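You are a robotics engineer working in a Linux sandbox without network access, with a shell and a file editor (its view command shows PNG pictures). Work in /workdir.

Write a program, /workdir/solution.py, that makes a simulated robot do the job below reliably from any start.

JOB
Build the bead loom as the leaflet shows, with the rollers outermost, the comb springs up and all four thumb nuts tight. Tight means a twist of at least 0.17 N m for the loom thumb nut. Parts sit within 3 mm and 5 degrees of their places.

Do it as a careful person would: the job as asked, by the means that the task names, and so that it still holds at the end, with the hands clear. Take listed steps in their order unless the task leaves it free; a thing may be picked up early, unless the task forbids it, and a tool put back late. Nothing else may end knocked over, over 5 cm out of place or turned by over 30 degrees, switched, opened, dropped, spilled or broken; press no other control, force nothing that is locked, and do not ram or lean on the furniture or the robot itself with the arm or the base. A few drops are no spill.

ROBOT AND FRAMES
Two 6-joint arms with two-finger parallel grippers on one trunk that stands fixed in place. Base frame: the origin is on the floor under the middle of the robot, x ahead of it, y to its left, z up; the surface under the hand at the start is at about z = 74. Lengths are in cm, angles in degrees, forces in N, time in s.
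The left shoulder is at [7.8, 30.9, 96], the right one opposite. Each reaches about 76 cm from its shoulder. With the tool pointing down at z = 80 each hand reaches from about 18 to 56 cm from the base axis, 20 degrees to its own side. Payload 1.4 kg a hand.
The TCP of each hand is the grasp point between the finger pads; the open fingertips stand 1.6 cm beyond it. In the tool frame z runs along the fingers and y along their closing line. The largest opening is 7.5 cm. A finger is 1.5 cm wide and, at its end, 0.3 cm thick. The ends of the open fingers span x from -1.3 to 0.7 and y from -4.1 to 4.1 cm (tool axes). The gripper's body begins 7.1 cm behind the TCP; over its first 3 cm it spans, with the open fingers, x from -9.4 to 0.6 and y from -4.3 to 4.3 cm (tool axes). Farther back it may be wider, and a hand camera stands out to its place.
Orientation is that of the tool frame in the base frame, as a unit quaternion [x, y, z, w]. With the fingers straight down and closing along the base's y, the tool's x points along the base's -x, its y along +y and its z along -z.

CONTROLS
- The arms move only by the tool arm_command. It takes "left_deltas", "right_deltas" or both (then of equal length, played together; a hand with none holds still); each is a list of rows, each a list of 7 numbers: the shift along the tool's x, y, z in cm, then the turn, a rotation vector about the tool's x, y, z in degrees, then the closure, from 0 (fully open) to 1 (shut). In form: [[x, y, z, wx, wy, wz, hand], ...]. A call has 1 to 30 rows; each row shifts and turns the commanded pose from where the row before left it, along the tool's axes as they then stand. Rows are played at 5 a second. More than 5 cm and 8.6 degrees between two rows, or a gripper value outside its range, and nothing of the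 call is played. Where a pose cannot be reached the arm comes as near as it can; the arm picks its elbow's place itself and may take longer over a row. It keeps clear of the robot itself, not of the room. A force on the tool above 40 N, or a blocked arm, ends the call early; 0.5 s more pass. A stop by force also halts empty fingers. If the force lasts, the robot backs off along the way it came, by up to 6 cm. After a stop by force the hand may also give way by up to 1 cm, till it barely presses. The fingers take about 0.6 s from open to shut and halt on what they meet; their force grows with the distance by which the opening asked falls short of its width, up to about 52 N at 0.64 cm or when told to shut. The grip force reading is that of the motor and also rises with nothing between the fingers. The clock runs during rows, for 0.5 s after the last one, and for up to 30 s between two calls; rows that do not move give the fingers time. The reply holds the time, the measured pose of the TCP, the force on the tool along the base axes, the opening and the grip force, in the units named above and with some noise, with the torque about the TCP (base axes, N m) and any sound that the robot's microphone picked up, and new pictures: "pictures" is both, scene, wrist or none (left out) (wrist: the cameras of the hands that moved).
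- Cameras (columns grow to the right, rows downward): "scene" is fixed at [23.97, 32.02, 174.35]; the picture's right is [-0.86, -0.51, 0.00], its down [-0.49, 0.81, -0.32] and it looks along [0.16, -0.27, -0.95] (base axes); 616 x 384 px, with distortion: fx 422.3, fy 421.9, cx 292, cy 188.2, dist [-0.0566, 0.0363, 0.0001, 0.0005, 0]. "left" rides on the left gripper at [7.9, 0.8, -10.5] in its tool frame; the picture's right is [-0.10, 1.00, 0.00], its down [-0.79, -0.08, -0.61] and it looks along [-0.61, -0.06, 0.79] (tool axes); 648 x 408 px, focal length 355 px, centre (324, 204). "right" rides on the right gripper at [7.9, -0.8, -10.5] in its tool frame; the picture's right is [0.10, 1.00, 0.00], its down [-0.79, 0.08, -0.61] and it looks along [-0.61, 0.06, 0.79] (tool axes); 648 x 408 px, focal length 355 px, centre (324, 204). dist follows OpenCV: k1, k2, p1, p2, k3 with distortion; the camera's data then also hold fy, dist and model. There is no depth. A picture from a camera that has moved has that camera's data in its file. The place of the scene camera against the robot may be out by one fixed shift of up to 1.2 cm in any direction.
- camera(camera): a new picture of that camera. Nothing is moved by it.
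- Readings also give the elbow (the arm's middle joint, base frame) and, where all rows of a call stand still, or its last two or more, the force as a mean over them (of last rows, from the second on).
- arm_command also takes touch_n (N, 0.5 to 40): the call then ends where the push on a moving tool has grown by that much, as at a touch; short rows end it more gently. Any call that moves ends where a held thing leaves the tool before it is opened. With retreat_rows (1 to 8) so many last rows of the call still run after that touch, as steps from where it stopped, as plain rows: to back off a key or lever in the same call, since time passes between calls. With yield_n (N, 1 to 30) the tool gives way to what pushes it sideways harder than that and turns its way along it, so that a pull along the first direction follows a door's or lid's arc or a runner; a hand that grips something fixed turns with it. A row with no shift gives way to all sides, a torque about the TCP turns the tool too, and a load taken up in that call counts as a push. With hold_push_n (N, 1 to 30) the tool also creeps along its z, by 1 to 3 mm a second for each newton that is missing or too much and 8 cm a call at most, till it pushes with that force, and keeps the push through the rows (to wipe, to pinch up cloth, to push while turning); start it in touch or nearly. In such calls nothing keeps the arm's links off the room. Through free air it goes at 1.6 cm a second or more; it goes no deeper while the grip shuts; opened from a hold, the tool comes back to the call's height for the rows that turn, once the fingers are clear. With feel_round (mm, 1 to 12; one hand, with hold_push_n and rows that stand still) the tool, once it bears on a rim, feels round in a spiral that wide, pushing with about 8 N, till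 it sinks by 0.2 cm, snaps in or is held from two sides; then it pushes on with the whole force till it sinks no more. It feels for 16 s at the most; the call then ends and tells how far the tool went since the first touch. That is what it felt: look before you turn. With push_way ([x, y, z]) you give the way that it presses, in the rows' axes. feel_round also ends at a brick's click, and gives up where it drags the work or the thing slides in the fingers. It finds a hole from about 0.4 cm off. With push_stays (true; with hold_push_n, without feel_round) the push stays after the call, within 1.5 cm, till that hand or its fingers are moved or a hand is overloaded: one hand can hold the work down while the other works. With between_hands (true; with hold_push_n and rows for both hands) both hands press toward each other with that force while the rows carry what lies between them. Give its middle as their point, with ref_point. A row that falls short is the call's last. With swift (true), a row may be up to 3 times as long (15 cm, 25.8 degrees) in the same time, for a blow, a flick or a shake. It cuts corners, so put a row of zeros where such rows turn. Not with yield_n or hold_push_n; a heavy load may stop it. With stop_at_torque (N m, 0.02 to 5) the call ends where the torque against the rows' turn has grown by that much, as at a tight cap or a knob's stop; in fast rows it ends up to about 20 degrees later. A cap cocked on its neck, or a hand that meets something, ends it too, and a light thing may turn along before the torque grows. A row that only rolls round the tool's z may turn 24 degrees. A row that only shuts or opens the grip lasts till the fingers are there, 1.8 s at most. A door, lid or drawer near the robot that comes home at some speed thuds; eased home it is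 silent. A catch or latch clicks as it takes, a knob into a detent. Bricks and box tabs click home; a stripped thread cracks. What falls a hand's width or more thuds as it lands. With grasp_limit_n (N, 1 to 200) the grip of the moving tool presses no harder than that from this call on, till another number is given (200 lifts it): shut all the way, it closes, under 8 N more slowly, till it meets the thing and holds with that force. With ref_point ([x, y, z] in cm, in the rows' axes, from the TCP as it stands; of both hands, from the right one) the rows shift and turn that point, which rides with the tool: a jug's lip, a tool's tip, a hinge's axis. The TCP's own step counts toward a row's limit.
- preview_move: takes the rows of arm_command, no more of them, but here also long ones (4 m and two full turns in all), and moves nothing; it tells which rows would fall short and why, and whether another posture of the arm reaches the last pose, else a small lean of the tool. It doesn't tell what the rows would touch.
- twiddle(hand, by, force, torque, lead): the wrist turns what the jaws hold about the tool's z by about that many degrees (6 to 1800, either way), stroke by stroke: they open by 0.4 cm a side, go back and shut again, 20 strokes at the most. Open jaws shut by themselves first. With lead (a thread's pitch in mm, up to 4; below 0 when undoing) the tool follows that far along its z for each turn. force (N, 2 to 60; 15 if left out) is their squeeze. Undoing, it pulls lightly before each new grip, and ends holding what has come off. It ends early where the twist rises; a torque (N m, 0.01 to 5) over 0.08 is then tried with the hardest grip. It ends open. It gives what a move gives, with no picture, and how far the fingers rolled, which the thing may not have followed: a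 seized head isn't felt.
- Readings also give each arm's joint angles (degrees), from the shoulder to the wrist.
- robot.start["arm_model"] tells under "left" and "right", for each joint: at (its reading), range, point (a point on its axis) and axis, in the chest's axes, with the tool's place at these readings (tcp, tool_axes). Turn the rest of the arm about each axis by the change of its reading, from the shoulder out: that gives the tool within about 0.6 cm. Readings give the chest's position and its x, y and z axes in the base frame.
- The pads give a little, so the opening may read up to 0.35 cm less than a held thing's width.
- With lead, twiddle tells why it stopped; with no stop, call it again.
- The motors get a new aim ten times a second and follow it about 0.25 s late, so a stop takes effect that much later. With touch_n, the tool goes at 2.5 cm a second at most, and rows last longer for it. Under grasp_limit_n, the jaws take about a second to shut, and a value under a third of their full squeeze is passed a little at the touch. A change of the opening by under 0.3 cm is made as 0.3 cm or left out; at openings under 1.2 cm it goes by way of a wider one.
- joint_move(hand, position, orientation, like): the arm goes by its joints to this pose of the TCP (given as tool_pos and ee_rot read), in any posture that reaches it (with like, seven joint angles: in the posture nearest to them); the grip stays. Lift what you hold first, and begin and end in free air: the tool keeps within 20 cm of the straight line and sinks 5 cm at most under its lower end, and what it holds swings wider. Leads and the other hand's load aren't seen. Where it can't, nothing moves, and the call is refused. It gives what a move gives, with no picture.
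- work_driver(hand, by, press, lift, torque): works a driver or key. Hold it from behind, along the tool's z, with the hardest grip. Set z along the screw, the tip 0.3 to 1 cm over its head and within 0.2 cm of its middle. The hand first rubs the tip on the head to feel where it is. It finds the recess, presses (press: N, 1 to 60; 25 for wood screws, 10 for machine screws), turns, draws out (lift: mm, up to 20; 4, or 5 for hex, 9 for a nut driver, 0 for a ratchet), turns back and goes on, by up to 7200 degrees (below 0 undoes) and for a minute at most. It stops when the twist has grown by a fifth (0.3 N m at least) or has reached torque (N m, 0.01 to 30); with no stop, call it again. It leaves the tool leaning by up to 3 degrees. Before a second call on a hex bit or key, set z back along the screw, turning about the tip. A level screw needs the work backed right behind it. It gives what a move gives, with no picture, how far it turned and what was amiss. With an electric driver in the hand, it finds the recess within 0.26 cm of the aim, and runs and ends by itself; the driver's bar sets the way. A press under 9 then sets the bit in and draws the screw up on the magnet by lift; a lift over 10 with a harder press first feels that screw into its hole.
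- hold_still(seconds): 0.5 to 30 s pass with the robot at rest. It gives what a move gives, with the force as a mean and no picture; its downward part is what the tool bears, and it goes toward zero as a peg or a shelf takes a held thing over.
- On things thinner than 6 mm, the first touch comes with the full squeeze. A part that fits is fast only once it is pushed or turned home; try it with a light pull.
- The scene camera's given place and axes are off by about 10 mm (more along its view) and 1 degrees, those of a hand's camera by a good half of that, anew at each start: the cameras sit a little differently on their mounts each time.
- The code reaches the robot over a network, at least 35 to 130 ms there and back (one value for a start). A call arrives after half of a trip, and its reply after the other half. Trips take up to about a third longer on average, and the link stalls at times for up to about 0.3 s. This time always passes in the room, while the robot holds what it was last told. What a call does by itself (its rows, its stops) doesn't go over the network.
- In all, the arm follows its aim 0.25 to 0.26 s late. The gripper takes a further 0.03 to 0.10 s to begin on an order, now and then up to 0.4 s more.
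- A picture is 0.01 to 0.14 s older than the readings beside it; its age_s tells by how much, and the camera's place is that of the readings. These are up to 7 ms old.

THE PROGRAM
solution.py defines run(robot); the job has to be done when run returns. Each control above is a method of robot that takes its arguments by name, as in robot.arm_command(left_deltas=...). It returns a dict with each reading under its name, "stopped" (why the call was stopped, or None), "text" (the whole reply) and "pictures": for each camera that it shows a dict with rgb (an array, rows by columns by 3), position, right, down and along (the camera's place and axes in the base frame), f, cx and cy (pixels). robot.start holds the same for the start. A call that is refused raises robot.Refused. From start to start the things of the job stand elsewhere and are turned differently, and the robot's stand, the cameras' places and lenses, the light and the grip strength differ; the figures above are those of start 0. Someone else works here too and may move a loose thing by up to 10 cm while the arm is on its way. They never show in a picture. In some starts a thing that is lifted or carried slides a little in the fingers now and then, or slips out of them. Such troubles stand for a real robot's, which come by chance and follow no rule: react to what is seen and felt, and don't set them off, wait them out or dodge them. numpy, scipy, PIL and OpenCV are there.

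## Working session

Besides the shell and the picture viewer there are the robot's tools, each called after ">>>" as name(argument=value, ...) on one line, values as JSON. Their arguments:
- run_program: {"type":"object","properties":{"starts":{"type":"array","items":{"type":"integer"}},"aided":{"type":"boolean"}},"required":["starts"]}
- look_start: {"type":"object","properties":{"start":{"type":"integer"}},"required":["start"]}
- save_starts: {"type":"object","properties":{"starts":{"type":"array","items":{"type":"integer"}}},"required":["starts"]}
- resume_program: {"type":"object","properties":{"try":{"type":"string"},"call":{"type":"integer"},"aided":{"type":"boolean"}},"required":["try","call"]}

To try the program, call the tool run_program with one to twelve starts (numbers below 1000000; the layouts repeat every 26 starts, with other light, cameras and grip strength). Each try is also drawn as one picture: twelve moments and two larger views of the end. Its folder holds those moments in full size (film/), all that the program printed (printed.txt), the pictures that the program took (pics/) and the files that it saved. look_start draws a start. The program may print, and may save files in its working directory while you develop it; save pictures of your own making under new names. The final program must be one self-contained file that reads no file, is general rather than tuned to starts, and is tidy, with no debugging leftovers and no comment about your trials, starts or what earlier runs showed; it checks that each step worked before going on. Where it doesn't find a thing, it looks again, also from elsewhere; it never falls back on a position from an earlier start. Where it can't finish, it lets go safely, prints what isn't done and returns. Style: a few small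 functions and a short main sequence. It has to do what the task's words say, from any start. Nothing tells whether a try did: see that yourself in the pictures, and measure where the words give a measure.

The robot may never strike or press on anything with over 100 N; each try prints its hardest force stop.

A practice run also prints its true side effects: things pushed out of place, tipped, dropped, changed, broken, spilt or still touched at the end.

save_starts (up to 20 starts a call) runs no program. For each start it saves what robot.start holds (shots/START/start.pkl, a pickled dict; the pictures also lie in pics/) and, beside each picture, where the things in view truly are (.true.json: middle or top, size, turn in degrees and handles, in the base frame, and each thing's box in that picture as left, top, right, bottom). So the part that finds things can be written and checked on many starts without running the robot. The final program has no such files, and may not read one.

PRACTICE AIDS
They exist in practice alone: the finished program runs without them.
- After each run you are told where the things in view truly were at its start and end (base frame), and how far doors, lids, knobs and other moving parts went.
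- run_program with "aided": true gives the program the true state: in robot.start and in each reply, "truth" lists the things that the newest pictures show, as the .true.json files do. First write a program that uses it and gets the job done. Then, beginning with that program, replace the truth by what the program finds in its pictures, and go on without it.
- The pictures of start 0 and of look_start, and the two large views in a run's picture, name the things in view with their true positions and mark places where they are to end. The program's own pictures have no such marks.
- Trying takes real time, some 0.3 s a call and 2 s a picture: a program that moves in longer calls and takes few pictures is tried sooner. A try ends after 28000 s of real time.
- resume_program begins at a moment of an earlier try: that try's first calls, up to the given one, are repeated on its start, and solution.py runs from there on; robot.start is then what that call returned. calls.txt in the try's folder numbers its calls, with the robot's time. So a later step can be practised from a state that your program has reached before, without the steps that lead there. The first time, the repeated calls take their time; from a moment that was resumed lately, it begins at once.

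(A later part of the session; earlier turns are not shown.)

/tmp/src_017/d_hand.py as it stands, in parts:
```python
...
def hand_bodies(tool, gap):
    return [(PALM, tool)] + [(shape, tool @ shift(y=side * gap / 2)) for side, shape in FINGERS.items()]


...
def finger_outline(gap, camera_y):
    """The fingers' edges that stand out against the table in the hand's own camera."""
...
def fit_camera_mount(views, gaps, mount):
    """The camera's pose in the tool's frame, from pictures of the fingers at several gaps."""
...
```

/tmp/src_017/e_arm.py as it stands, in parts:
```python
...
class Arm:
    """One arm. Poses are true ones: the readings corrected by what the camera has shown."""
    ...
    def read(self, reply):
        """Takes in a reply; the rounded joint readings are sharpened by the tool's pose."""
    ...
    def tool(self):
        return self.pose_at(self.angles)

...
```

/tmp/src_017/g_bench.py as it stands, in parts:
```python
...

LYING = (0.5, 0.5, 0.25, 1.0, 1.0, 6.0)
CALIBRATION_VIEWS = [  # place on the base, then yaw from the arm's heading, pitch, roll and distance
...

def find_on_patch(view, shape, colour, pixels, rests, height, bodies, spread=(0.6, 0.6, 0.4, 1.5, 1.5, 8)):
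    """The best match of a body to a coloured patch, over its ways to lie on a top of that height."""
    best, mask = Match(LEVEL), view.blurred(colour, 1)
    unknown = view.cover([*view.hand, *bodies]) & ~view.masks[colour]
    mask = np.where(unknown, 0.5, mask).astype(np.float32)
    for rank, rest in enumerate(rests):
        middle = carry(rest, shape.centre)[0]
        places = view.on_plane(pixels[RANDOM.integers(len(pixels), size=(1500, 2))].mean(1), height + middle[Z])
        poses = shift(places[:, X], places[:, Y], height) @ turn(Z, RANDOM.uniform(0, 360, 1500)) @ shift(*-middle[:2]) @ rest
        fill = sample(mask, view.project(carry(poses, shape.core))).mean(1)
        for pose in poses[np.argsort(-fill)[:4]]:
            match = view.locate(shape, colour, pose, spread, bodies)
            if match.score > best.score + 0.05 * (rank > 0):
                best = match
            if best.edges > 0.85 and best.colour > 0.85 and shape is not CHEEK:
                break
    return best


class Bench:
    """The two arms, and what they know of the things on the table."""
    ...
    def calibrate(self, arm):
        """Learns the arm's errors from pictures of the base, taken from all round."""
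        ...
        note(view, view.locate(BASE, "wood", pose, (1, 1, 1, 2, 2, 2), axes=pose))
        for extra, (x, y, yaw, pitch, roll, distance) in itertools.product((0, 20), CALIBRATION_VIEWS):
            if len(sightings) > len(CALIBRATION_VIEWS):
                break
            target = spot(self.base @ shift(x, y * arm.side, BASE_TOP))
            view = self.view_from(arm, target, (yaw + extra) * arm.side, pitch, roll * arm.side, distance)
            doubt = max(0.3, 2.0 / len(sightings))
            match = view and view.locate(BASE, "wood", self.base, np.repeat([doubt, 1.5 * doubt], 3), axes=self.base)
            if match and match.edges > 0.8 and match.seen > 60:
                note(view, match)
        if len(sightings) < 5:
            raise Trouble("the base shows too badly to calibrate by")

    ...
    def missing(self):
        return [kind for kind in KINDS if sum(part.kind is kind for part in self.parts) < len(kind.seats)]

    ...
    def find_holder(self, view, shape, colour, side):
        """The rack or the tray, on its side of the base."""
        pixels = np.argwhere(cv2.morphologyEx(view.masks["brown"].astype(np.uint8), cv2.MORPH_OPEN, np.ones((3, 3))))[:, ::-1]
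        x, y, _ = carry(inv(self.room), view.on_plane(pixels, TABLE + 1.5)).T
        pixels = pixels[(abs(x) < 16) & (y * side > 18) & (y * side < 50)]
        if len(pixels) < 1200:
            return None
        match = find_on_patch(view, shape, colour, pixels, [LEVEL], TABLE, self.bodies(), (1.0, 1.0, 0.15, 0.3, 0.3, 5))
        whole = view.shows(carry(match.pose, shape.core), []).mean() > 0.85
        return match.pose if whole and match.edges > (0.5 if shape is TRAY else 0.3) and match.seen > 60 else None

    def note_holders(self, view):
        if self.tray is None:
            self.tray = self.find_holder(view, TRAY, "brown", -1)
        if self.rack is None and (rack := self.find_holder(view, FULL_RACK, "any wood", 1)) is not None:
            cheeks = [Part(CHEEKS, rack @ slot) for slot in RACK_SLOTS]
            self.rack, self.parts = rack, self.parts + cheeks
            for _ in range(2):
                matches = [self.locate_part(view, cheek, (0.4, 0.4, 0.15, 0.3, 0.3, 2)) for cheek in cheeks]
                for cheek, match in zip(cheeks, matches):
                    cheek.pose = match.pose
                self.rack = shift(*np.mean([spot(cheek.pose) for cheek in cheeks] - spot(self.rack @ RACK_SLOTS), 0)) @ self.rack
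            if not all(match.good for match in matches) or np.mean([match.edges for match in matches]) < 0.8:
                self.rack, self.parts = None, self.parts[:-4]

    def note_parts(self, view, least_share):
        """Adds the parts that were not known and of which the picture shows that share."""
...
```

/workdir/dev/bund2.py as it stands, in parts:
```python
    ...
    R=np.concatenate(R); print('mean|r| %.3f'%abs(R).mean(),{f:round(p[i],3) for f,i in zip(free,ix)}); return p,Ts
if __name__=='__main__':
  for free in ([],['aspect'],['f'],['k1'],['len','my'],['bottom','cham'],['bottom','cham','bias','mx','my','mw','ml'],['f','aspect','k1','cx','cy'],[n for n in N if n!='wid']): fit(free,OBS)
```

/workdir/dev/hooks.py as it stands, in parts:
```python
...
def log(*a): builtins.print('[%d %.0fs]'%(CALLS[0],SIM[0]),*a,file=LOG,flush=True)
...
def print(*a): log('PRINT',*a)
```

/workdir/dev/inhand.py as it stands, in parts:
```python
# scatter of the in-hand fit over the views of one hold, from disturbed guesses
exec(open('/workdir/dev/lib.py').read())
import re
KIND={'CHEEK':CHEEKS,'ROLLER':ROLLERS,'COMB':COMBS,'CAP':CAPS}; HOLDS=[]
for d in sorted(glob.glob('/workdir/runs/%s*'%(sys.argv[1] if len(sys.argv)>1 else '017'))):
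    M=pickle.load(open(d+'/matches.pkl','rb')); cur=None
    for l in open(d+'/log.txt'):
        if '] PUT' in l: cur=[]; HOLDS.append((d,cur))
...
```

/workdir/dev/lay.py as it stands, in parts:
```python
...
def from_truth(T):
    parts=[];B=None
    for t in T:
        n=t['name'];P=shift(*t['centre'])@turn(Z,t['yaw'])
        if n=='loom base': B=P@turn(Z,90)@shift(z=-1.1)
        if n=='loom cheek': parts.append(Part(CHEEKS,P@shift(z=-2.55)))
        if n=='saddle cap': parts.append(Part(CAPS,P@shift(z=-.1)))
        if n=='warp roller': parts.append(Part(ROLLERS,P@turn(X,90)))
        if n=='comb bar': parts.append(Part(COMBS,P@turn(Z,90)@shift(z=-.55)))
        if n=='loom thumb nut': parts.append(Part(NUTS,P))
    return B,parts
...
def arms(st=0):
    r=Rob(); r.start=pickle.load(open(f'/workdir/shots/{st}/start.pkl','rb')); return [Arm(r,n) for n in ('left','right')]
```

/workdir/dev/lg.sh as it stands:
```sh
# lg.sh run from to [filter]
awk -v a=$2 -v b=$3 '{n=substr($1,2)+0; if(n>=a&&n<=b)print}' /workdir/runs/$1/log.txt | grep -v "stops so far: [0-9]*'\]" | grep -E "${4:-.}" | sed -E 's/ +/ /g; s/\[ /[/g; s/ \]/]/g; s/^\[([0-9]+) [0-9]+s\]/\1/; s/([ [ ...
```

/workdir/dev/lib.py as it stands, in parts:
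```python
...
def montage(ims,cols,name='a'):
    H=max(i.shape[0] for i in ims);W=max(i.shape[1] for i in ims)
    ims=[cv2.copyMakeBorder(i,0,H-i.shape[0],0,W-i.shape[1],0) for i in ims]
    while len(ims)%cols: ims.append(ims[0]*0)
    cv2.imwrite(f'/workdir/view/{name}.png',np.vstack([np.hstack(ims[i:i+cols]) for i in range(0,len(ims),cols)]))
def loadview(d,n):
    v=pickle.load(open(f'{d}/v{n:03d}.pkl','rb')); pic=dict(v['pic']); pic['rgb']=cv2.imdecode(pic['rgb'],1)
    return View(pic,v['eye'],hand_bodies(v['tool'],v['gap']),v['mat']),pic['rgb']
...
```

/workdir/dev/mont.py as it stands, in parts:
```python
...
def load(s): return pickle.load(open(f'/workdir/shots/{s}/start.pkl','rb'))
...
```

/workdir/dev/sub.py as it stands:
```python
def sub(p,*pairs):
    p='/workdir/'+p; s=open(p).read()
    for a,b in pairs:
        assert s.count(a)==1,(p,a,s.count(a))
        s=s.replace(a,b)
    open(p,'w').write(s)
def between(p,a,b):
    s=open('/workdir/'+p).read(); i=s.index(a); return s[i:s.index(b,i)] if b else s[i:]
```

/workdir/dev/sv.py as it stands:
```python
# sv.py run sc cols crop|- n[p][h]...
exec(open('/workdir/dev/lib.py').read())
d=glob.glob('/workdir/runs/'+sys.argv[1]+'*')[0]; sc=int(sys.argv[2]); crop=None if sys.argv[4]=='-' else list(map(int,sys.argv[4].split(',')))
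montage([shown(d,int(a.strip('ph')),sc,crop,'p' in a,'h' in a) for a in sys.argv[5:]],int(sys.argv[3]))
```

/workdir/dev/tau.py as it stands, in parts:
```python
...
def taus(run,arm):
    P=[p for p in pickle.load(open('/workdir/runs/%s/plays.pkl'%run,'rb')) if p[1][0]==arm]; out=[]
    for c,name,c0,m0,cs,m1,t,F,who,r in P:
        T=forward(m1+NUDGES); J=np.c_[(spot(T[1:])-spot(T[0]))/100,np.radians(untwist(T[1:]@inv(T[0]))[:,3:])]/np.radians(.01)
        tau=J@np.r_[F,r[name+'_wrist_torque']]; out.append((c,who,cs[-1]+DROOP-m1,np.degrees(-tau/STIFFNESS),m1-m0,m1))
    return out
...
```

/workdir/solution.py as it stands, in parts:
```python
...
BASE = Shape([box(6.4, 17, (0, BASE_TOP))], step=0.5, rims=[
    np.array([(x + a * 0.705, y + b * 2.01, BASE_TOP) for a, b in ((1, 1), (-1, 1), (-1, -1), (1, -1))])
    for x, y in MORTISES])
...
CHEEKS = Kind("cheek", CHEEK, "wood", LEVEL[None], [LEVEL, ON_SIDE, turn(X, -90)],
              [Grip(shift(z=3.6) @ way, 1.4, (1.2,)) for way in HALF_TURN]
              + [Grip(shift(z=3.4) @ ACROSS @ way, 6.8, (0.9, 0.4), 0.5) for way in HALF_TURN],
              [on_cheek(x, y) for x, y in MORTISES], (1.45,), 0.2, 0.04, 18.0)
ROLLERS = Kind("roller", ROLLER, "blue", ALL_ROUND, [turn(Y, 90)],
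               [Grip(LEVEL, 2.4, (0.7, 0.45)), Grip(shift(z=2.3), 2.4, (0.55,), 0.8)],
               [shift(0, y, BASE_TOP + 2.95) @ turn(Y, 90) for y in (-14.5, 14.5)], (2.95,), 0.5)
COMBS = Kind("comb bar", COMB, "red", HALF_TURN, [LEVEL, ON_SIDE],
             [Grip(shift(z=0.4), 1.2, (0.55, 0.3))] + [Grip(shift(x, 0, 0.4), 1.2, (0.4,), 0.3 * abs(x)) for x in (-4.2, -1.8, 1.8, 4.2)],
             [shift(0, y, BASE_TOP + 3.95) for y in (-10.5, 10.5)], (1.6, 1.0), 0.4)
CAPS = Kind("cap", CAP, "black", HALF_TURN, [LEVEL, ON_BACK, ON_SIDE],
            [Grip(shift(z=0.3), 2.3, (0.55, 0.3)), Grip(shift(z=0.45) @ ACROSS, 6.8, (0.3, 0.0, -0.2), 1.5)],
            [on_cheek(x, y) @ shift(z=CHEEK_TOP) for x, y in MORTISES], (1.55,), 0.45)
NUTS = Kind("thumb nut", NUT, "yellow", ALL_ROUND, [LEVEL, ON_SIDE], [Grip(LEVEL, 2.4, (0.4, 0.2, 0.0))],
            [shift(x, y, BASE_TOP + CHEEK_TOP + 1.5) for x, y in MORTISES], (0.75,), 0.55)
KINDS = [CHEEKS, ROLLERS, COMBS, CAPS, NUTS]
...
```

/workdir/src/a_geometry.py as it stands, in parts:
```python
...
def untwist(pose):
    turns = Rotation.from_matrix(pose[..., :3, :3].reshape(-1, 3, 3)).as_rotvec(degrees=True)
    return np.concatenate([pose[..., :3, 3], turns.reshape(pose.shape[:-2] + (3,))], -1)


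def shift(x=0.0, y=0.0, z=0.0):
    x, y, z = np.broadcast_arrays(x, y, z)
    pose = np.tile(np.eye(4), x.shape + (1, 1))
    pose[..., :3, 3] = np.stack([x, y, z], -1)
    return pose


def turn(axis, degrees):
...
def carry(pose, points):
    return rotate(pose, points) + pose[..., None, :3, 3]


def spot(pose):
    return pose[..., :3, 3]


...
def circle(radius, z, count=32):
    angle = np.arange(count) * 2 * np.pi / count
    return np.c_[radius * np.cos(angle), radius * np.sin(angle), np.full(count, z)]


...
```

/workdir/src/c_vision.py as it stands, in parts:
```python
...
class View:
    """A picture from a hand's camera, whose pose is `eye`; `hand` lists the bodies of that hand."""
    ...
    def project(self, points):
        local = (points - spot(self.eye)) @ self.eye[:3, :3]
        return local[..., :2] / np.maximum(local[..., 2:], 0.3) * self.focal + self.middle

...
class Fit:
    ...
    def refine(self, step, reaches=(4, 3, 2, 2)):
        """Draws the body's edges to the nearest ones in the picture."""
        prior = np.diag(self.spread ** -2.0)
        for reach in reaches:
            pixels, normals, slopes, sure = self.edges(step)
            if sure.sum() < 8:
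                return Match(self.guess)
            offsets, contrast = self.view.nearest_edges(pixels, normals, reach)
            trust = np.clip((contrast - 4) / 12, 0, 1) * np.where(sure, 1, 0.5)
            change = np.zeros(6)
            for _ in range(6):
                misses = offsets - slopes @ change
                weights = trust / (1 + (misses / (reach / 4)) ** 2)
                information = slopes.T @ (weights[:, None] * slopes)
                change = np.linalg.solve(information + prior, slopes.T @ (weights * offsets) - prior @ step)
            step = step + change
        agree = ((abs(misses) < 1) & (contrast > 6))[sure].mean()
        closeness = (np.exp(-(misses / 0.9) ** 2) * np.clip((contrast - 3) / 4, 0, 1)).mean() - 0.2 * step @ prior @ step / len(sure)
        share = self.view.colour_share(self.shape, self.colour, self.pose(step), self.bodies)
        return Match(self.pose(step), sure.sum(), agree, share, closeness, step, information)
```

View /workdir/view/a.png

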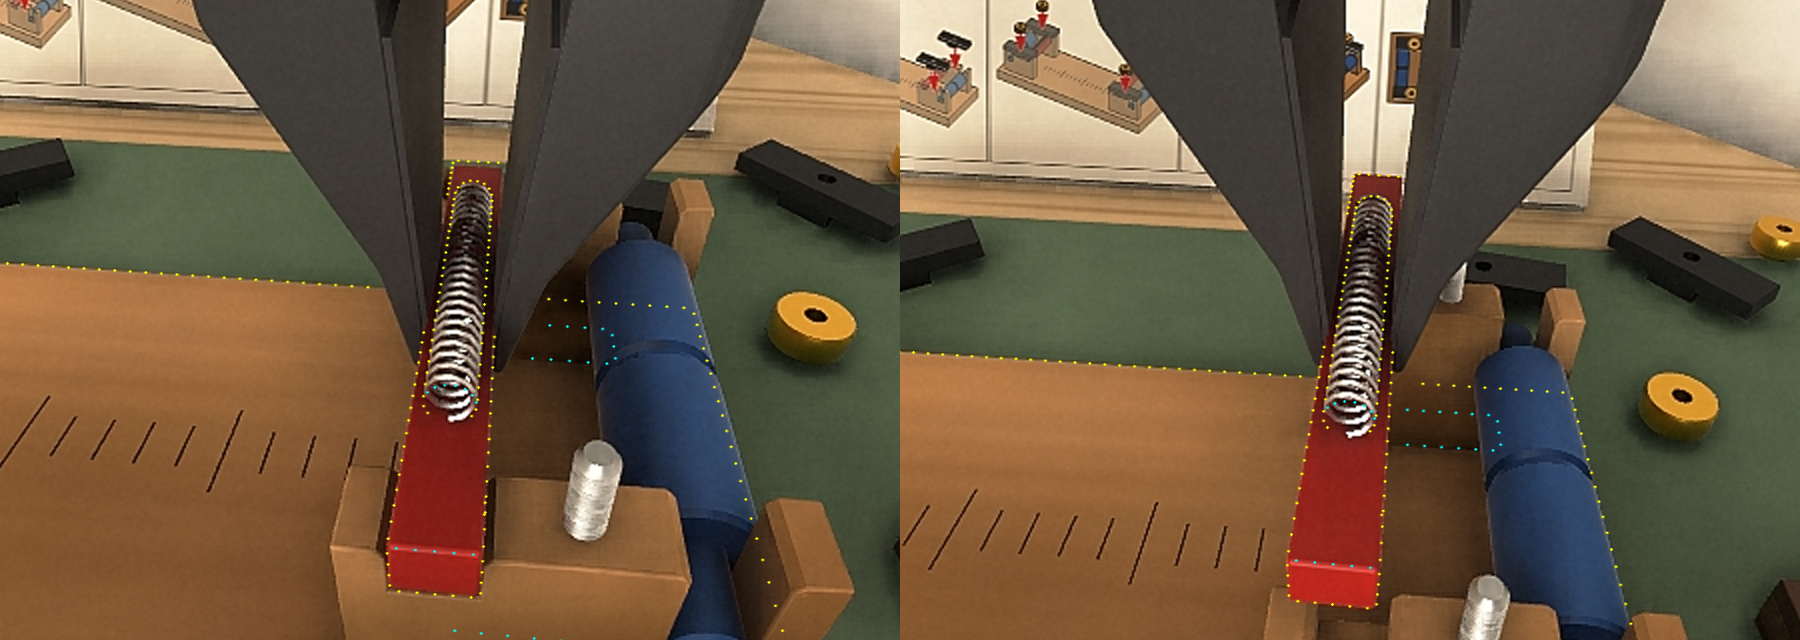

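```bash
cd /workdir; W=150 bash dev/lg.sh 017_start0 739 757 | grep -v CHECKP | cut -c1-150; W=150 bash dev/lg.sh 017_start0 890 905 | grep -v CHECKP | cut -c1-150 | head -8; python3 dev/sv.py 017_start0 1 2 - 160p 161p 192p 193p
```

```text
739 PLAN_NEXT
739 plan roller left seat 1 cost 4.5 w 2.4 pick [44.12 -15.45 77.04] [.59 .04 -.81] put z [.61 .04 -.79]
739 TAKE
742 v160 ROLLER n61 e0.90 c0.99 at [44.7 -15.31 76.] d [-.09 .09 -.11] [.03 -.55 -.57]
744 v161 ROLLER n82 e0.83 c0.72 at [44.39 -15.29 75.92] d [-.3 .02 -.08] [.1 -.79 .24]
750 settle in 6 miss [-1.19 .89 -2.17 .01 -.1 -.16]
753 settle in 2 miss [.01 -.38 -.47 .03 -.42 .1]
756 taken F [.2 -.7 -2.4] gap 2.24 lag [-.04 -3.09 -.87 .83 -.05 .03]
756 PUT
890 PLAN_NEXT
890 plan roller right seat 0 cost .4 w 2.4 pick [44.95 -20.8 77.38] [.1 . -1.] put z [.13 .01 -.99]
890 TAKE
894 v192 ROLLER n69 e1.00 c1.00 at [44.92 -20.66 76.19] d [-.15 .14 -.05] [-.06 .18 .12]
896 v193 ROLLER n67 e0.99 c1.00 at [44.92 -20.63 76.15] d [.01 .02 -.04] [-.01 -.25 .04]
897 settle in 1 miss [-.08 -.55 .08 -.14 .03 -.11]
901 settle in 3 miss [-.01 -. -.75 -.24 .15 .1]
904 taken F [-.3 -.1 -2.2] gap 2.24 lag [-.02 -1.86 -1.36 1.41 -.06 -.01]
```

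View /workdir/view/a.png

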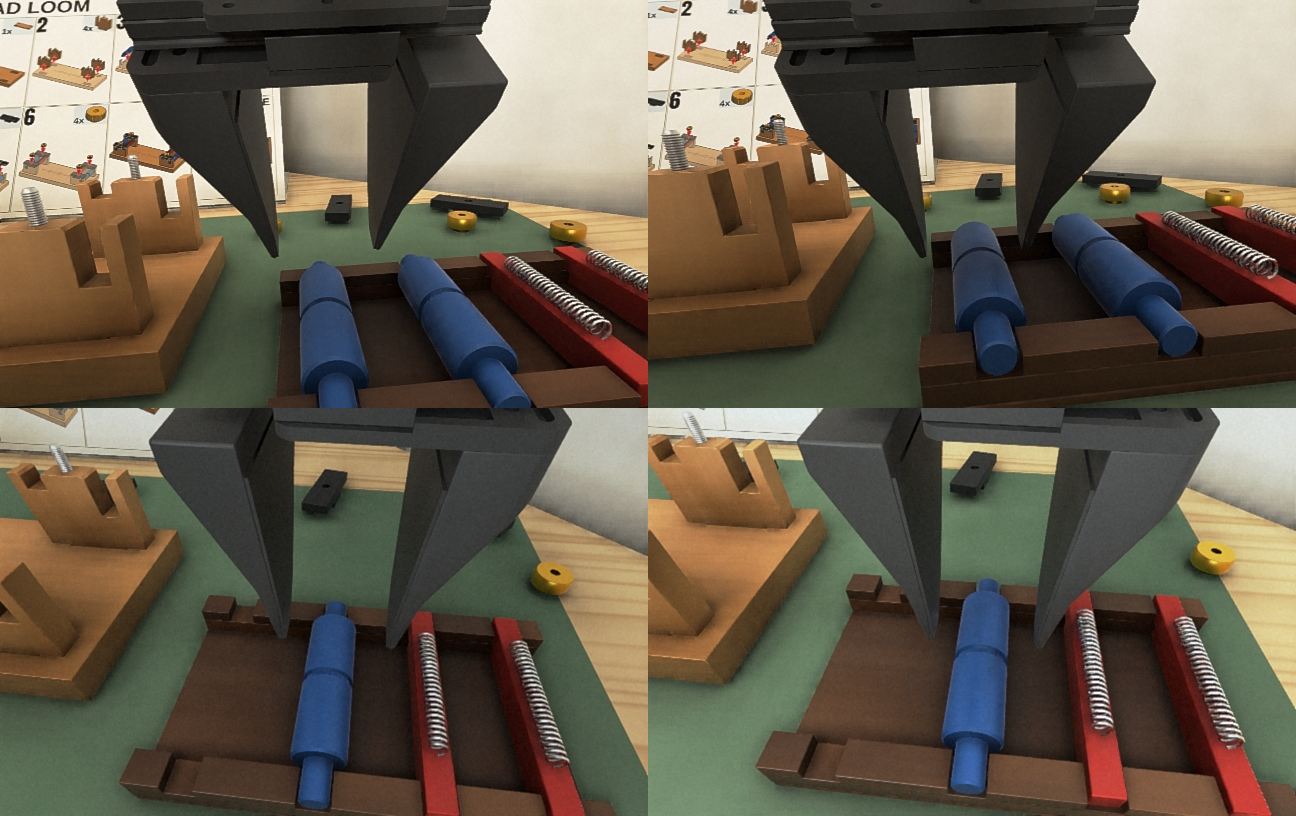

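```bash
cd /workdir; W=170 bash dev/lg.sh 017_start0 925 945 | grep -v CHECKP | cut -c1-170;  W=170 bash dev/lg.sh 017_start0 66 68 'base|comb|roller' | cut -c1-170; python3 dev/sv.py 017_start0 1 2 - 200h 201h
```

```text
928 v199 FRAME n229 e0.92 c1.00 at [48.5 8.73 73.94] d [.1 -.04 -.06] [-.24 .05 -.03]
928 v199 ROLLER n92 e0.98 c0.98 at [49.28 -5.72 79.23] d [-.06 . .08] [-.26 1.26 -.01]
929 PLAN_NEXT
929 PLAN_REGRIP
929 plan comb bar right seat None cost 9.6 w 1.2 pick [49.99 -29.84 76.58] [.22 -.15 -.96] put z [.16 .21 -.96]
929 TAKE
932 v200 COMB n44 e0.64 c1.00 at [46.09 -30.37 74.76] d [.02 -.1 -.21] [.1 .12 1.49]
934 v201 COMB n54 e0.80 c1.00 at [46.13 -30.55 74.58] d [.04 -.18 -.18] [.05 -.15 -.68]
935 settle in 1 miss [-.43 .01 .49 -.02 -.02 -.01]
938 settle in 2 miss [-.2 -. .91 -.06 -.3 -.01]
940 TROUBLE in take the fingers missed the comb bar
940 PRINT comb bar: the fingers missed the comb bar
940 Traceback (most recent call last):
940 END real 2154 cpu 67
68 base [48.49 8.81 74. . . 3.42] rack [54.78 39.71 74.02 .01 .07 -65.75] tray [44.85 -21.63 74.75 1.24 -.03 -176.42]
68 roller None [45.07 -20.8 76.23] [-3.16 91.79 2.66]
68 roller None [44.79 -15.4 76.11] [-3.39 91.52 2.94]
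68 comb bar None [46.07 -30.28 75.52] [.68 -.66 3.69]
68 comb bar None [46.24 -25.56 75.02] [1.98 .01 3.49]
```

View /workdir/view/a.png

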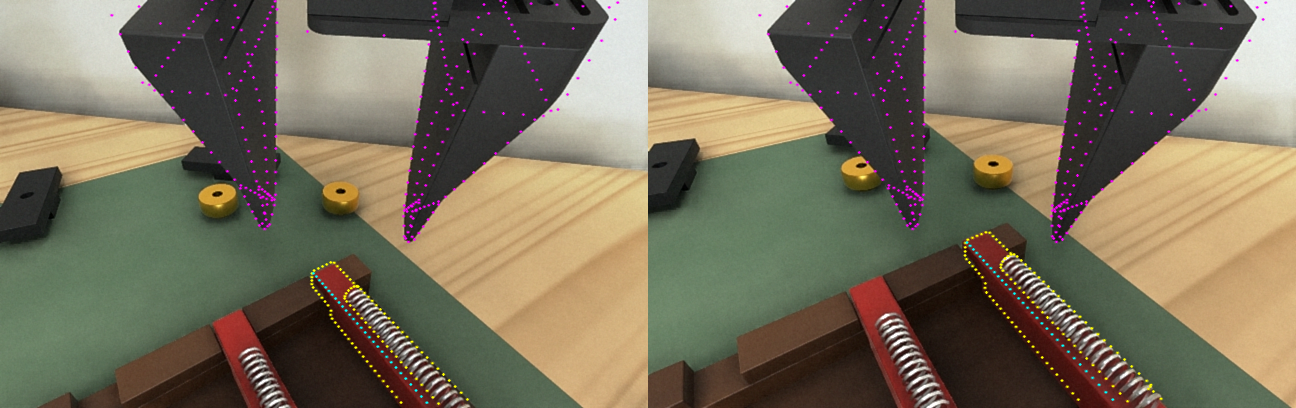

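```bash
cd /workdir; cat > dev/replay.py <<'EOF'
# replays calibration and survey on the pictures of a run; compares with the truth
exec(open('/workdir/dev/lib.py').read())
import re
NAME={'loom cheek':CHEEKS,'warp roller':ROLLERS,'comb bar':COMBS,'saddle cap':CAPS,'loom thumb nut':NUTS}
def truth(s):
    T={}
    for f in glob.glob(f'/workdir/shots/{s%26}/pics/*.true.json'):
        d=json.load(open(f))
        for t in (d if isinstance(d,list) else d.get('things',d)): T[tuple(t['centre'])]=t
    return list(T.values())
def replay(d):
    s=int(d.split('start')[-1]); P=pickle.load(open(d+'/plays.pkl','rb')); L=open(d+'/log.txt').read()
    end=int(re.findall(r'\[(\d+) \d+s\] PLAN_NEXT',L)[0]); rests=[p for p in P if p[8]=='rest' and p[0]<=end]
    class R: start=pickle.load(open(f'/workdir/shots/{s%26}/start.pkl','rb'))
    b=Bench(R); Q={a.name:[(n,p) for n,p in enumerate(rests) if p[1]==a.name] for a in b.arms}
    ncal={a.name:int(re.findall(r'\[(\d+) \d+s\] '+a.name,L)[0]) for a in b.arms}
    def look(a):
        n,p=Q[a.name].pop(0); a.motors,a.command=p[5],p[4][-1]; v=pickle.load(open(f'{d}/v{n:03d}.pkl','rb')); pic=dict(v['pic']); pic['rgb']=cv2.imdecode(pic['rgb'],1); a.gap=v['gap']
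        view=View(pic,a.tool@a.mount,hand_bodies(a.tool,a.gap),a.mat); a.mat=view.mat; view.n=n; view.rgb=pic['rgb']; return view
    Arm.look=look; Arm.set_gap=lambda a,g,**k:setattr(a,'gap',g)
    Bench.view_from=lambda b,a,*x,**k: a.look() if Q[a.name] and Q[a.name][0][1][0]<=ncal[a.name] else None
    for a in b.arms:
        b.calibrate(a); Q[a.name]=[q for q in Q[a.name] if q[1][0]>ncal[a.name]]; print(a.name,a.errors)
    b.views=[]
    for n,a in sorted((q[0],i) for i,a in enumerate(b.arms) for q in Q[a.name]):
        v=b.arms[a].look(); b.views.append(v); b.note_parts(v,.85); b.note_holders(v)
    T=truth(s); tb=[t for t in T if t['name']=='loom base'][0]; G=shift(*tb['centre'][:2],74)@turn(Z,tb['yaw']+90)@inv(b.base)
    print('start',s,'missing',[k.name for k in b.missing()],'rack',b.rack is not None and untwist(b.rack)[2:5],'tray',b.tray is not None and untwist(b.tray)[2:5])
    for k in KINDS:
        C=np.array([t['centre'] for t in T if NAME.get(t['name'].rstrip(' 0123456789')) is k]).reshape(-1,3); out=[]
        for p in b.parts:
            if p.kind is k and len(C):
                e=carry(G@p.pose,k.shape.centre)[0]-C; e=e[norm(e,axis=1).argmin()]
                if norm(e)<3: out.append(str(e.round(1))+('%.2f'%p.proof if k is CHEEKS and hasattr(p,'proof') else ''))
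        print('  ',k.name,*out)
    return b
if __name__=='__main__':
    for d in sorted(glob.glob('/workdir/runs/%s*'%sys.argv[1])): replay(d)
EOF
python3 dev/replay.py 017
```

```text
left [ 4.36  0.07 -0.48  0.27 -1.19 -4.09 -1.56 -1.77 -0.2   0.18 -0.64 -0.06  0.02 -0.02 -0.11 -0.12  0.21]
right [ 3.42 -0.3  -0.25 -2.93  0.58 -1.99  1.18 -1.63  0.23 -0.13 -0.14 -0.03 -0.01  0.    0.02 -0.08  0.12]
start 0 missing [] rack [74.05  0.1   0.02] tray [74.74 -0.03 -0.88]
   cheek [ 0.1 -0.2  0.1] [ 0.1 -0.2  0.1] [0.1 0.  0. ] [ 0.1 -0.   0. ]
   roller [-0.2 -0.2  0.3] [-0.2 -0.2  0.3]
   comb bar [ 0.  -0.2 -0. ] [ 0.1 -0.1 -0.2]
   cap [ 0.2  0.4 -0.3] [ 0.6  0.  -0.4] [ 0.3 -0.3 -0.3] [ 0.2  0.1 -0.4]
   thumb nut [ 0.2 -0.3 -0.2] [ 0.4  0.1 -0.3] [ 0.2 -0.2 -0.5]
left [ 0.22 -0.78  0.24  3.47  0.57 -0.2   1.67 -2.31 -0.24 -0.28  0.04 -0.03 -0.02  0.08 -0.09  0.04  0.05]
right [-0.95 -0.71  0.05 -4.69  2.65 -1.13 -1.49 -2.48  0.42 -0.72  0.03  0.01 -0.02  0.05  0.03 -0.02  0.1 ]
start 16 missing [] rack [74.16  0.15 -0.12] tray [73.97 -0.05 -0.02]
   cheek [-0.1 -0.1  0.1] [-0.2 -0.1  0.2] [-0.1 -0.   0.2] [-0.1  0.   0.2]
   roller [-0.3 -0.2  0.5] [-0.3 -0.3  0.5]
   comb bar [ 0.1 -0.4 -0.3] [-0.1 -0.3 -0. ]
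   cap [ 0.3  0.1 -0.2] [ 0.4 -0.1 -0.1] [-0.1 -0.  -0.3] [-0.2 -0.4 -0.1]
   thumb nut [ 0.3  0.  -0.2] [ 0.5 -0.2 -0.2] [ 0.5 -0.1 -0.2]
left [ 1.29 -0.52  0.08  3.07  2.24 -1.65  0.03 -3.7  -0.23  0.03 -0.11 -0.09  0.01 -0.02 -0.11 -0.12  0.08]
right [ 2.09  0.88 -1.87  5.13 -2.87  1.69  1.58 -3.26  0.38 -0.17  0.16  0.02  0.14  0.35  0.25 -0.42 -0.36]
start 19 missing [] rack [74.15  0.09 -0.11] tray [74.01 -0.09 -0.02]
   cheek [ 0.1  0.1 -0. ] [-0.2  0.1  0.2] [-0.2  0.1  0.2] [-0.2  0.1  0.2]
   roller [-0.1 -0.4  0.5] [-0.1 -0.7  0.5]
   comb bar [0.  0.2 0. ] [ 0.4 -0.2 -0.6]
   cap [ 0.1  0.  -0.2] [ 0.1  0.  -0. ] [ 0.  -0.3 -0.4] [ 0.2 -0.2 -0.4]
   thumb nut [ 0.6 -0.5 -0.2] [ 0.5 -0.1 -0.2] [ 0.8 -0.  -0.2]
left [-0.93  0.09  1.25  0.39 -0.42  0.95  0.86 -0.32 -0.01  0.02 -1.34 -0.09 -0.01  0.01 -0.08 -0.14 -0.04]
right [-0.88 -0.37 -0.6   1.66 -0.05 -1.19 -0.41 -0.69 -0.4  -0.25 -0.29 -0.11  0.02 -0.04  0.05 -0.14  0.03]
start 4 missing [] rack [74.15  0.06  0.24] tray [73.96  0.07  0.02]
   cheek [-0.1  0.1  0.2] [-0.2  0.1  0.2] [-0.1  0.1  0.2] [-0.1  0.1  0.1]
   roller [-0.1 -0.1  0.2] [-0.2 -0.2  0.3]
   comb bar [ 0.3 -0.1 -0.5] [ 0.1 -0.1 -0.2]
   cap [ 0.4  0.  -0.3] [ 0.  -0.1 -0.2] [-0.   0.1 -0.3] [ 0.4 -0.1 -0.4]
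   thumb nut [ 0.2 -0.  -0.2] [ 0.3 -0.2 -0.2] [ 0.2 -0.2 -0.4]
```

```bash
cd /workdir; python3 - <<'EOF'
exec(open('dev/sub.py').read())
sub('src/c_vision.py',
('''        prior = np.diag(self.spread ** -2.0)
        for reach''','''        prior = np.diag(6 / self.spread ** 2)
        for reach'''),
('''.mean() - 0.2 * step @ prior @ step / len(sure)''','''.mean() - 0.04 * step @ prior @ step / len(sure)'''))
sub('src/g_bench.py',
('LYING = (0.5, 0.5, 0.25, 1.0, 1.0, 6.0)','LYING = (0.5, 0.5, 0.12, 0.8, 0.8, 6.0)'),
('spread=(0.6, 0.6, 0.4, 1.5, 1.5, 8)):','spread=(0.6, 0.6, 0.1, 0.8, 0.8, 8)):'),
('match.edges > 0.8 and match.seen > 60','match.edges > 0.88 and match.seen > 60'),
('(1.0, 1.0, 0.15, 0.3, 0.3, 5))','(1.0, 1.0, 0.05, 0.2, 0.2, 5))'),
('(0.4, 0.4, 0.15, 0.3, 0.3, 2))','(0.4, 0.4, 0.1, 0.3, 0.3, 2))'))
EOF
cat >> dev/replay.py <<'EOF'
EOF
cat > /tmp/t3.py <<'EOF'
__name__='x'; exec(open('/workdir/dev/replay.py').read())
_l=View.locate; E=[]
def loc(s,shape,*a,**k):
    m=_l(s,shape,*a,**k)
    if shape is BASE: E.append('%d:%.2f'%(s.n,m.edges))
    return m
View.locate=loc
for d in sorted(glob.glob('/workdir/runs/017*')): replay(d); print(*E); E.clear()
EOF
time python3 /tmp/t3.py
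```

```text
left [ 4.34  0.1  -0.46  0.24 -1.19 -4.08 -1.53 -1.75 -0.17  0.18 -0.64 -0.06  0.01 -0.02 -0.11 -0.13  0.21]
right [ 3.34 -0.33 -0.25 -2.92  0.57 -1.94  1.14 -1.56  0.24 -0.14 -0.1  -0.03 -0.    0.    0.02 -0.08  0.12]
start 0 missing [] rack [74.   -0.02 -0.04] tray [74.    0.   -0.01]
   cheek [ 0.1 -0.   0. ] [0.2 0.  0. ] [ 0.1 -0.1  0. ] [ 0.2 -0.   0. ]
   roller [-0.  -0.1  0. ] [-0.1 -0.1  0.1]
   comb bar [-0.1 -0.1  0. ] [-0.1 -0.3 -0. ]
   cap [-0.2 -0.2 -0. ] [ 0.  -0.1 -0. ] [-0.  -0.2 -0. ] [-0.2 -0.2 -0. ]
   thumb nut [ 0.  -0.2 -0. ] [ 0.  -0.1 -0. ] [-0.1 -0.3 -0. ]
2:1.00 2:1.00 3:1.00 4:0.99 5:0.99 6:1.00 7:0.98 8:1.00 9:1.00 10:1.00 15:1.00 15:1.00 16:1.00 17:0.99 18:0.99 19:0.99 20:1.00 21:0.98 22:1.00 23:1.00
left [ 0.21 -0.74  0.27  3.43  0.57 -0.18  1.68 -2.32 -0.2  -0.27  0.05 -0.02 -0.02  0.07 -0.09  0.02  0.04]
right [-1.01 -0.79  0.03 -4.67  2.65 -1.06 -1.54 -2.44  0.41 -0.76  0.08  0.   -0.02  0.06  0.03 -0.02  0.11]
start 16 missing ['cheek'] rack False tray [74.   -0.01  0.  ]
   cheek
   roller [-0.  -0.1  0.1] [-0.  -0.1  0. ]
   comb bar [-0.  -0.4 -0.1] [-0.1 -0.4 -0. ]
   cap [ 0.1 -0.  -0. ] [ 0.2 -0.1 -0. ] [-0.4 -0.5 -0. ] [ 0. -0. -0.]
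   thumb nut [ 0.  -0.1 -0. ] [ 0.2 -0.2 -0. ] [ 0.3 -0.1 -0. ]
2:1.00 2:1.00 3:1.00 4:1.00 5:1.00 6:1.00 7:0.99 8:1.00 9:1.00 10:1.00 14:1.00 14:1.00 15:1.00 16:1.00 17:1.00 18:1.00 19:0.94 20:1.00 21:1.00 22:0.99
left [ 1.37 -0.48  0.12  3.01  2.24 -1.63  0.02 -3.77 -0.19  0.02 -0.11 -0.09  0.01 -0.03 -0.13 -0.12  0.08]
right [ 2.12  0.41 -1.59  5.19 -3.28  1.89  1.52 -3.07  0.27 -0.23  0.32 -0.03  0.06  0.35 -0.05 -0.31 -0.23]
start 19 missing [] rack [74.06  0.01 -0.01] tray [74.   -0.02 -0.  ]
   cheek [0.  0.1 0. ] [-0.   0.2  0.1] [-0.1  0.1  0.1] [-0.1  0.1  0.1]
   roller [-0.  -0.3  0.1] [-0.6 -1.3  0.7]
   comb bar [ 0.   0.2 -0. ] [-0.2 -0.5 -0.1]
   cap [-0.1 -0.2 -0. ] [-0.3 -0.4 -0. ] [-0.5 -0.8 -0. ] [-0.2 -0.3 -0. ]
   thumb nut [ 0.2 -0.5 -0. ] [-0.  -0.2 -0. ] [ 0.1 -0.2 -0. ]
2:1.00 2:1.00 3:1.00 4:0.99 5:0.99 6:1.00 7:1.00 8:1.00 9:1.00 10:1.00 14:1.00 14:1.00 15:1.00 16:1.00 17:0.99 18:1.00 19:0.99 20:0.99 21:1.00 22:0.99
left [-0.78  0.09  1.3   0.36 -0.38  0.92  0.79 -0.46  0.02 -0.   -1.31 -0.09 -0.01 -0.   -0.07 -0.15 -0.03]
right [-0.78 -0.33 -0.59  1.64 -0.05 -1.19 -0.37 -0.78 -0.37 -0.24 -0.29 -0.1   0.02 -0.04  0.04 -0.14  0.03]
start 4 missing ['thumb nut'] rack [74.05  0.03 -0.01] tray [74.  0.  0.]
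   cheek [-0.1  0.1  0. ] [-0.   0.1  0.1] [-0.1  0.   0.1] [-0.1  0.1  0.1]
   roller [-0.  -0.1  0. ] [-0.1 -0.1  0. ]
   comb bar [-0.1 -0.1  0. ] [ 0.  -0.2 -0.1]
   cap [-0.1 -0.1 -0. ] [-0.1 -0.  -0. ] [-0.2 -0.2 -0. ] [-0.   0.1 -0. ]
   thumb nut [-0.  -0.1 -0. ] [-0.  -0.2 -0. ] [-0.1 -0.1 -0. ]
2:1.00 2:0.10 2:0.22 2:0.16 2:0.11 2:1.00 3:1.00 4:1.00 5:0.99 6:1.00 7:1.00 8:0.95 9:0.99 10:1.00 13:1.00 13:0.46 13:0.37 13:0.54 13:0.45 13:1.00 14:1.00 15:1.00 16:1.00 17:1.00 18:1.00 19:1.00 20:1.00 21:0.99
real	1m26.976s
user	2m12.540s
sys	0m2.402s
```

```bash
cd /workdir; cat > /tmp/t4.py <<'EOF'
exec(open('/workdir/dev/lib.py').read())
ims=[]
for run,ns in (('017_start19',(0,12)),('017_start0',(0,13)),('017_start16',(0,12)),('017_start4',(0,11))):
  d='/workdir/runs/'+run
  for n,side in zip(ns,(1,-1)):
    m0=shift(7.94, 0.77 * side, -10.48) @ turn(Z, 5.6 * side) @ turn(Y, -37.7) @ turn(Z, 90)
    V=[loadview(d,n+k) for k in (0,1)]; gaps=[pickle.load(open(f'{d}/v{n+k:03d}.pkl','rb'))['gap'] for k in (0,1)]
    R=[fit_camera_mount([v[0] for v in V],gaps,m0) for k in range(3)]
    print(run,side,gaps,*['%.2f %s'%(s,spot(m)) for s,m in R],untwist(R[0][1]@inv(m0))[3:])
    if run=='017_start19':
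        for (v,rgb),g in zip(V,gaps):
            im=cv2.resize((255*(rgb[:,:,::-1]/255.)**.6).astype(np.uint8),None,fx=1.5,fy=1.5); px=v.project(carry(v.eye@inv(R[0][1]),finger_outline(g,m0[1,3])[:,:3]))
            for u,w in px: cv2.circle(im,(int(((u+.5)*1.5-.5)*16),int(((w+.5)*1.5-.5)*16)),14,(0,0,255),-1,cv2.LINE_AA,4)
            ims.append(im[::-1,::-1][:420])
montage(ims,2)
EOF
python3 /tmp/t4.py
```

```text
017_start19 1 [np.float64(7.5), np.float64(2.630000000000006)] 0.86 [ 8.01  0.67 -9.91] 0.86 [ 8.01  0.67 -9.92] 0.86 [ 8.01  0.67 -9.91] [ 0.2  -0.24  0.63]
017_start19 -1 [np.float64(7.5000000000000036), np.float64(2.6299999999999955)] 0.86 [  8.27  -0.46 -10.73] 0.86 [  8.27  -0.46 -10.73] 0.86 [  8.27  -0.46 -10.73] [-0.54 -0.2  -0.34]
017_start0 1 [np.float64(7.489999999999998), np.float64(2.6199999999999974)] 0.86 [  7.92   0.79 -11.12] 0.86 [  7.92   0.79 -11.12] 0.86 [  7.92   0.79 -11.12] [ 0.04 -0.19 -0.28]
017_start0 -1 [np.float64(7.490000000000002), np.float64(2.6199999999999974)] 0.86 [  8.16  -0.32 -10.07] 0.87 [  8.15  -0.32 -10.07] 0.86 [  8.15  -0.32 -10.07] [ 0.06 -0.08 -0.43]
017_start16 1 [np.float64(7.5), np.float64(2.5599999999999987)] 0.91 [ 8.48  0.25 -9.96] 0.91 [ 8.48  0.25 -9.96] 0.91 [ 8.48  0.25 -9.96] [-0.09 -0.68  0.06]
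017_start16 -1 [np.float64(7.5000000000000036), np.float64(2.599999999999998)] 0.87 [ 7.62 -0.37 -9.88] 0.87 [ 7.62 -0.37 -9.88] 0.87 [ 7.62 -0.37 -9.88] [ 0.42 -0.21  0.24]
017_start4 1 [np.float64(7.4999999999999964), np.float64(2.6000000000000014)] 0.84 [  7.92   0.65 -10.55] 0.83 [  7.92   0.64 -10.55] 0.83 [  7.92   0.65 -10.55] [ 0.61  0.32 -0.35]
017_start4 -1 [np.float64(7.5000000000000036), np.float64(2.580000000000002)] 0.87 [  7.59  -1.04 -10.04] 0.87 [  7.59  -1.04 -10.04] 0.87 [  7.59  -1.04 -10.04] [0.07 0.04 0.17]
```

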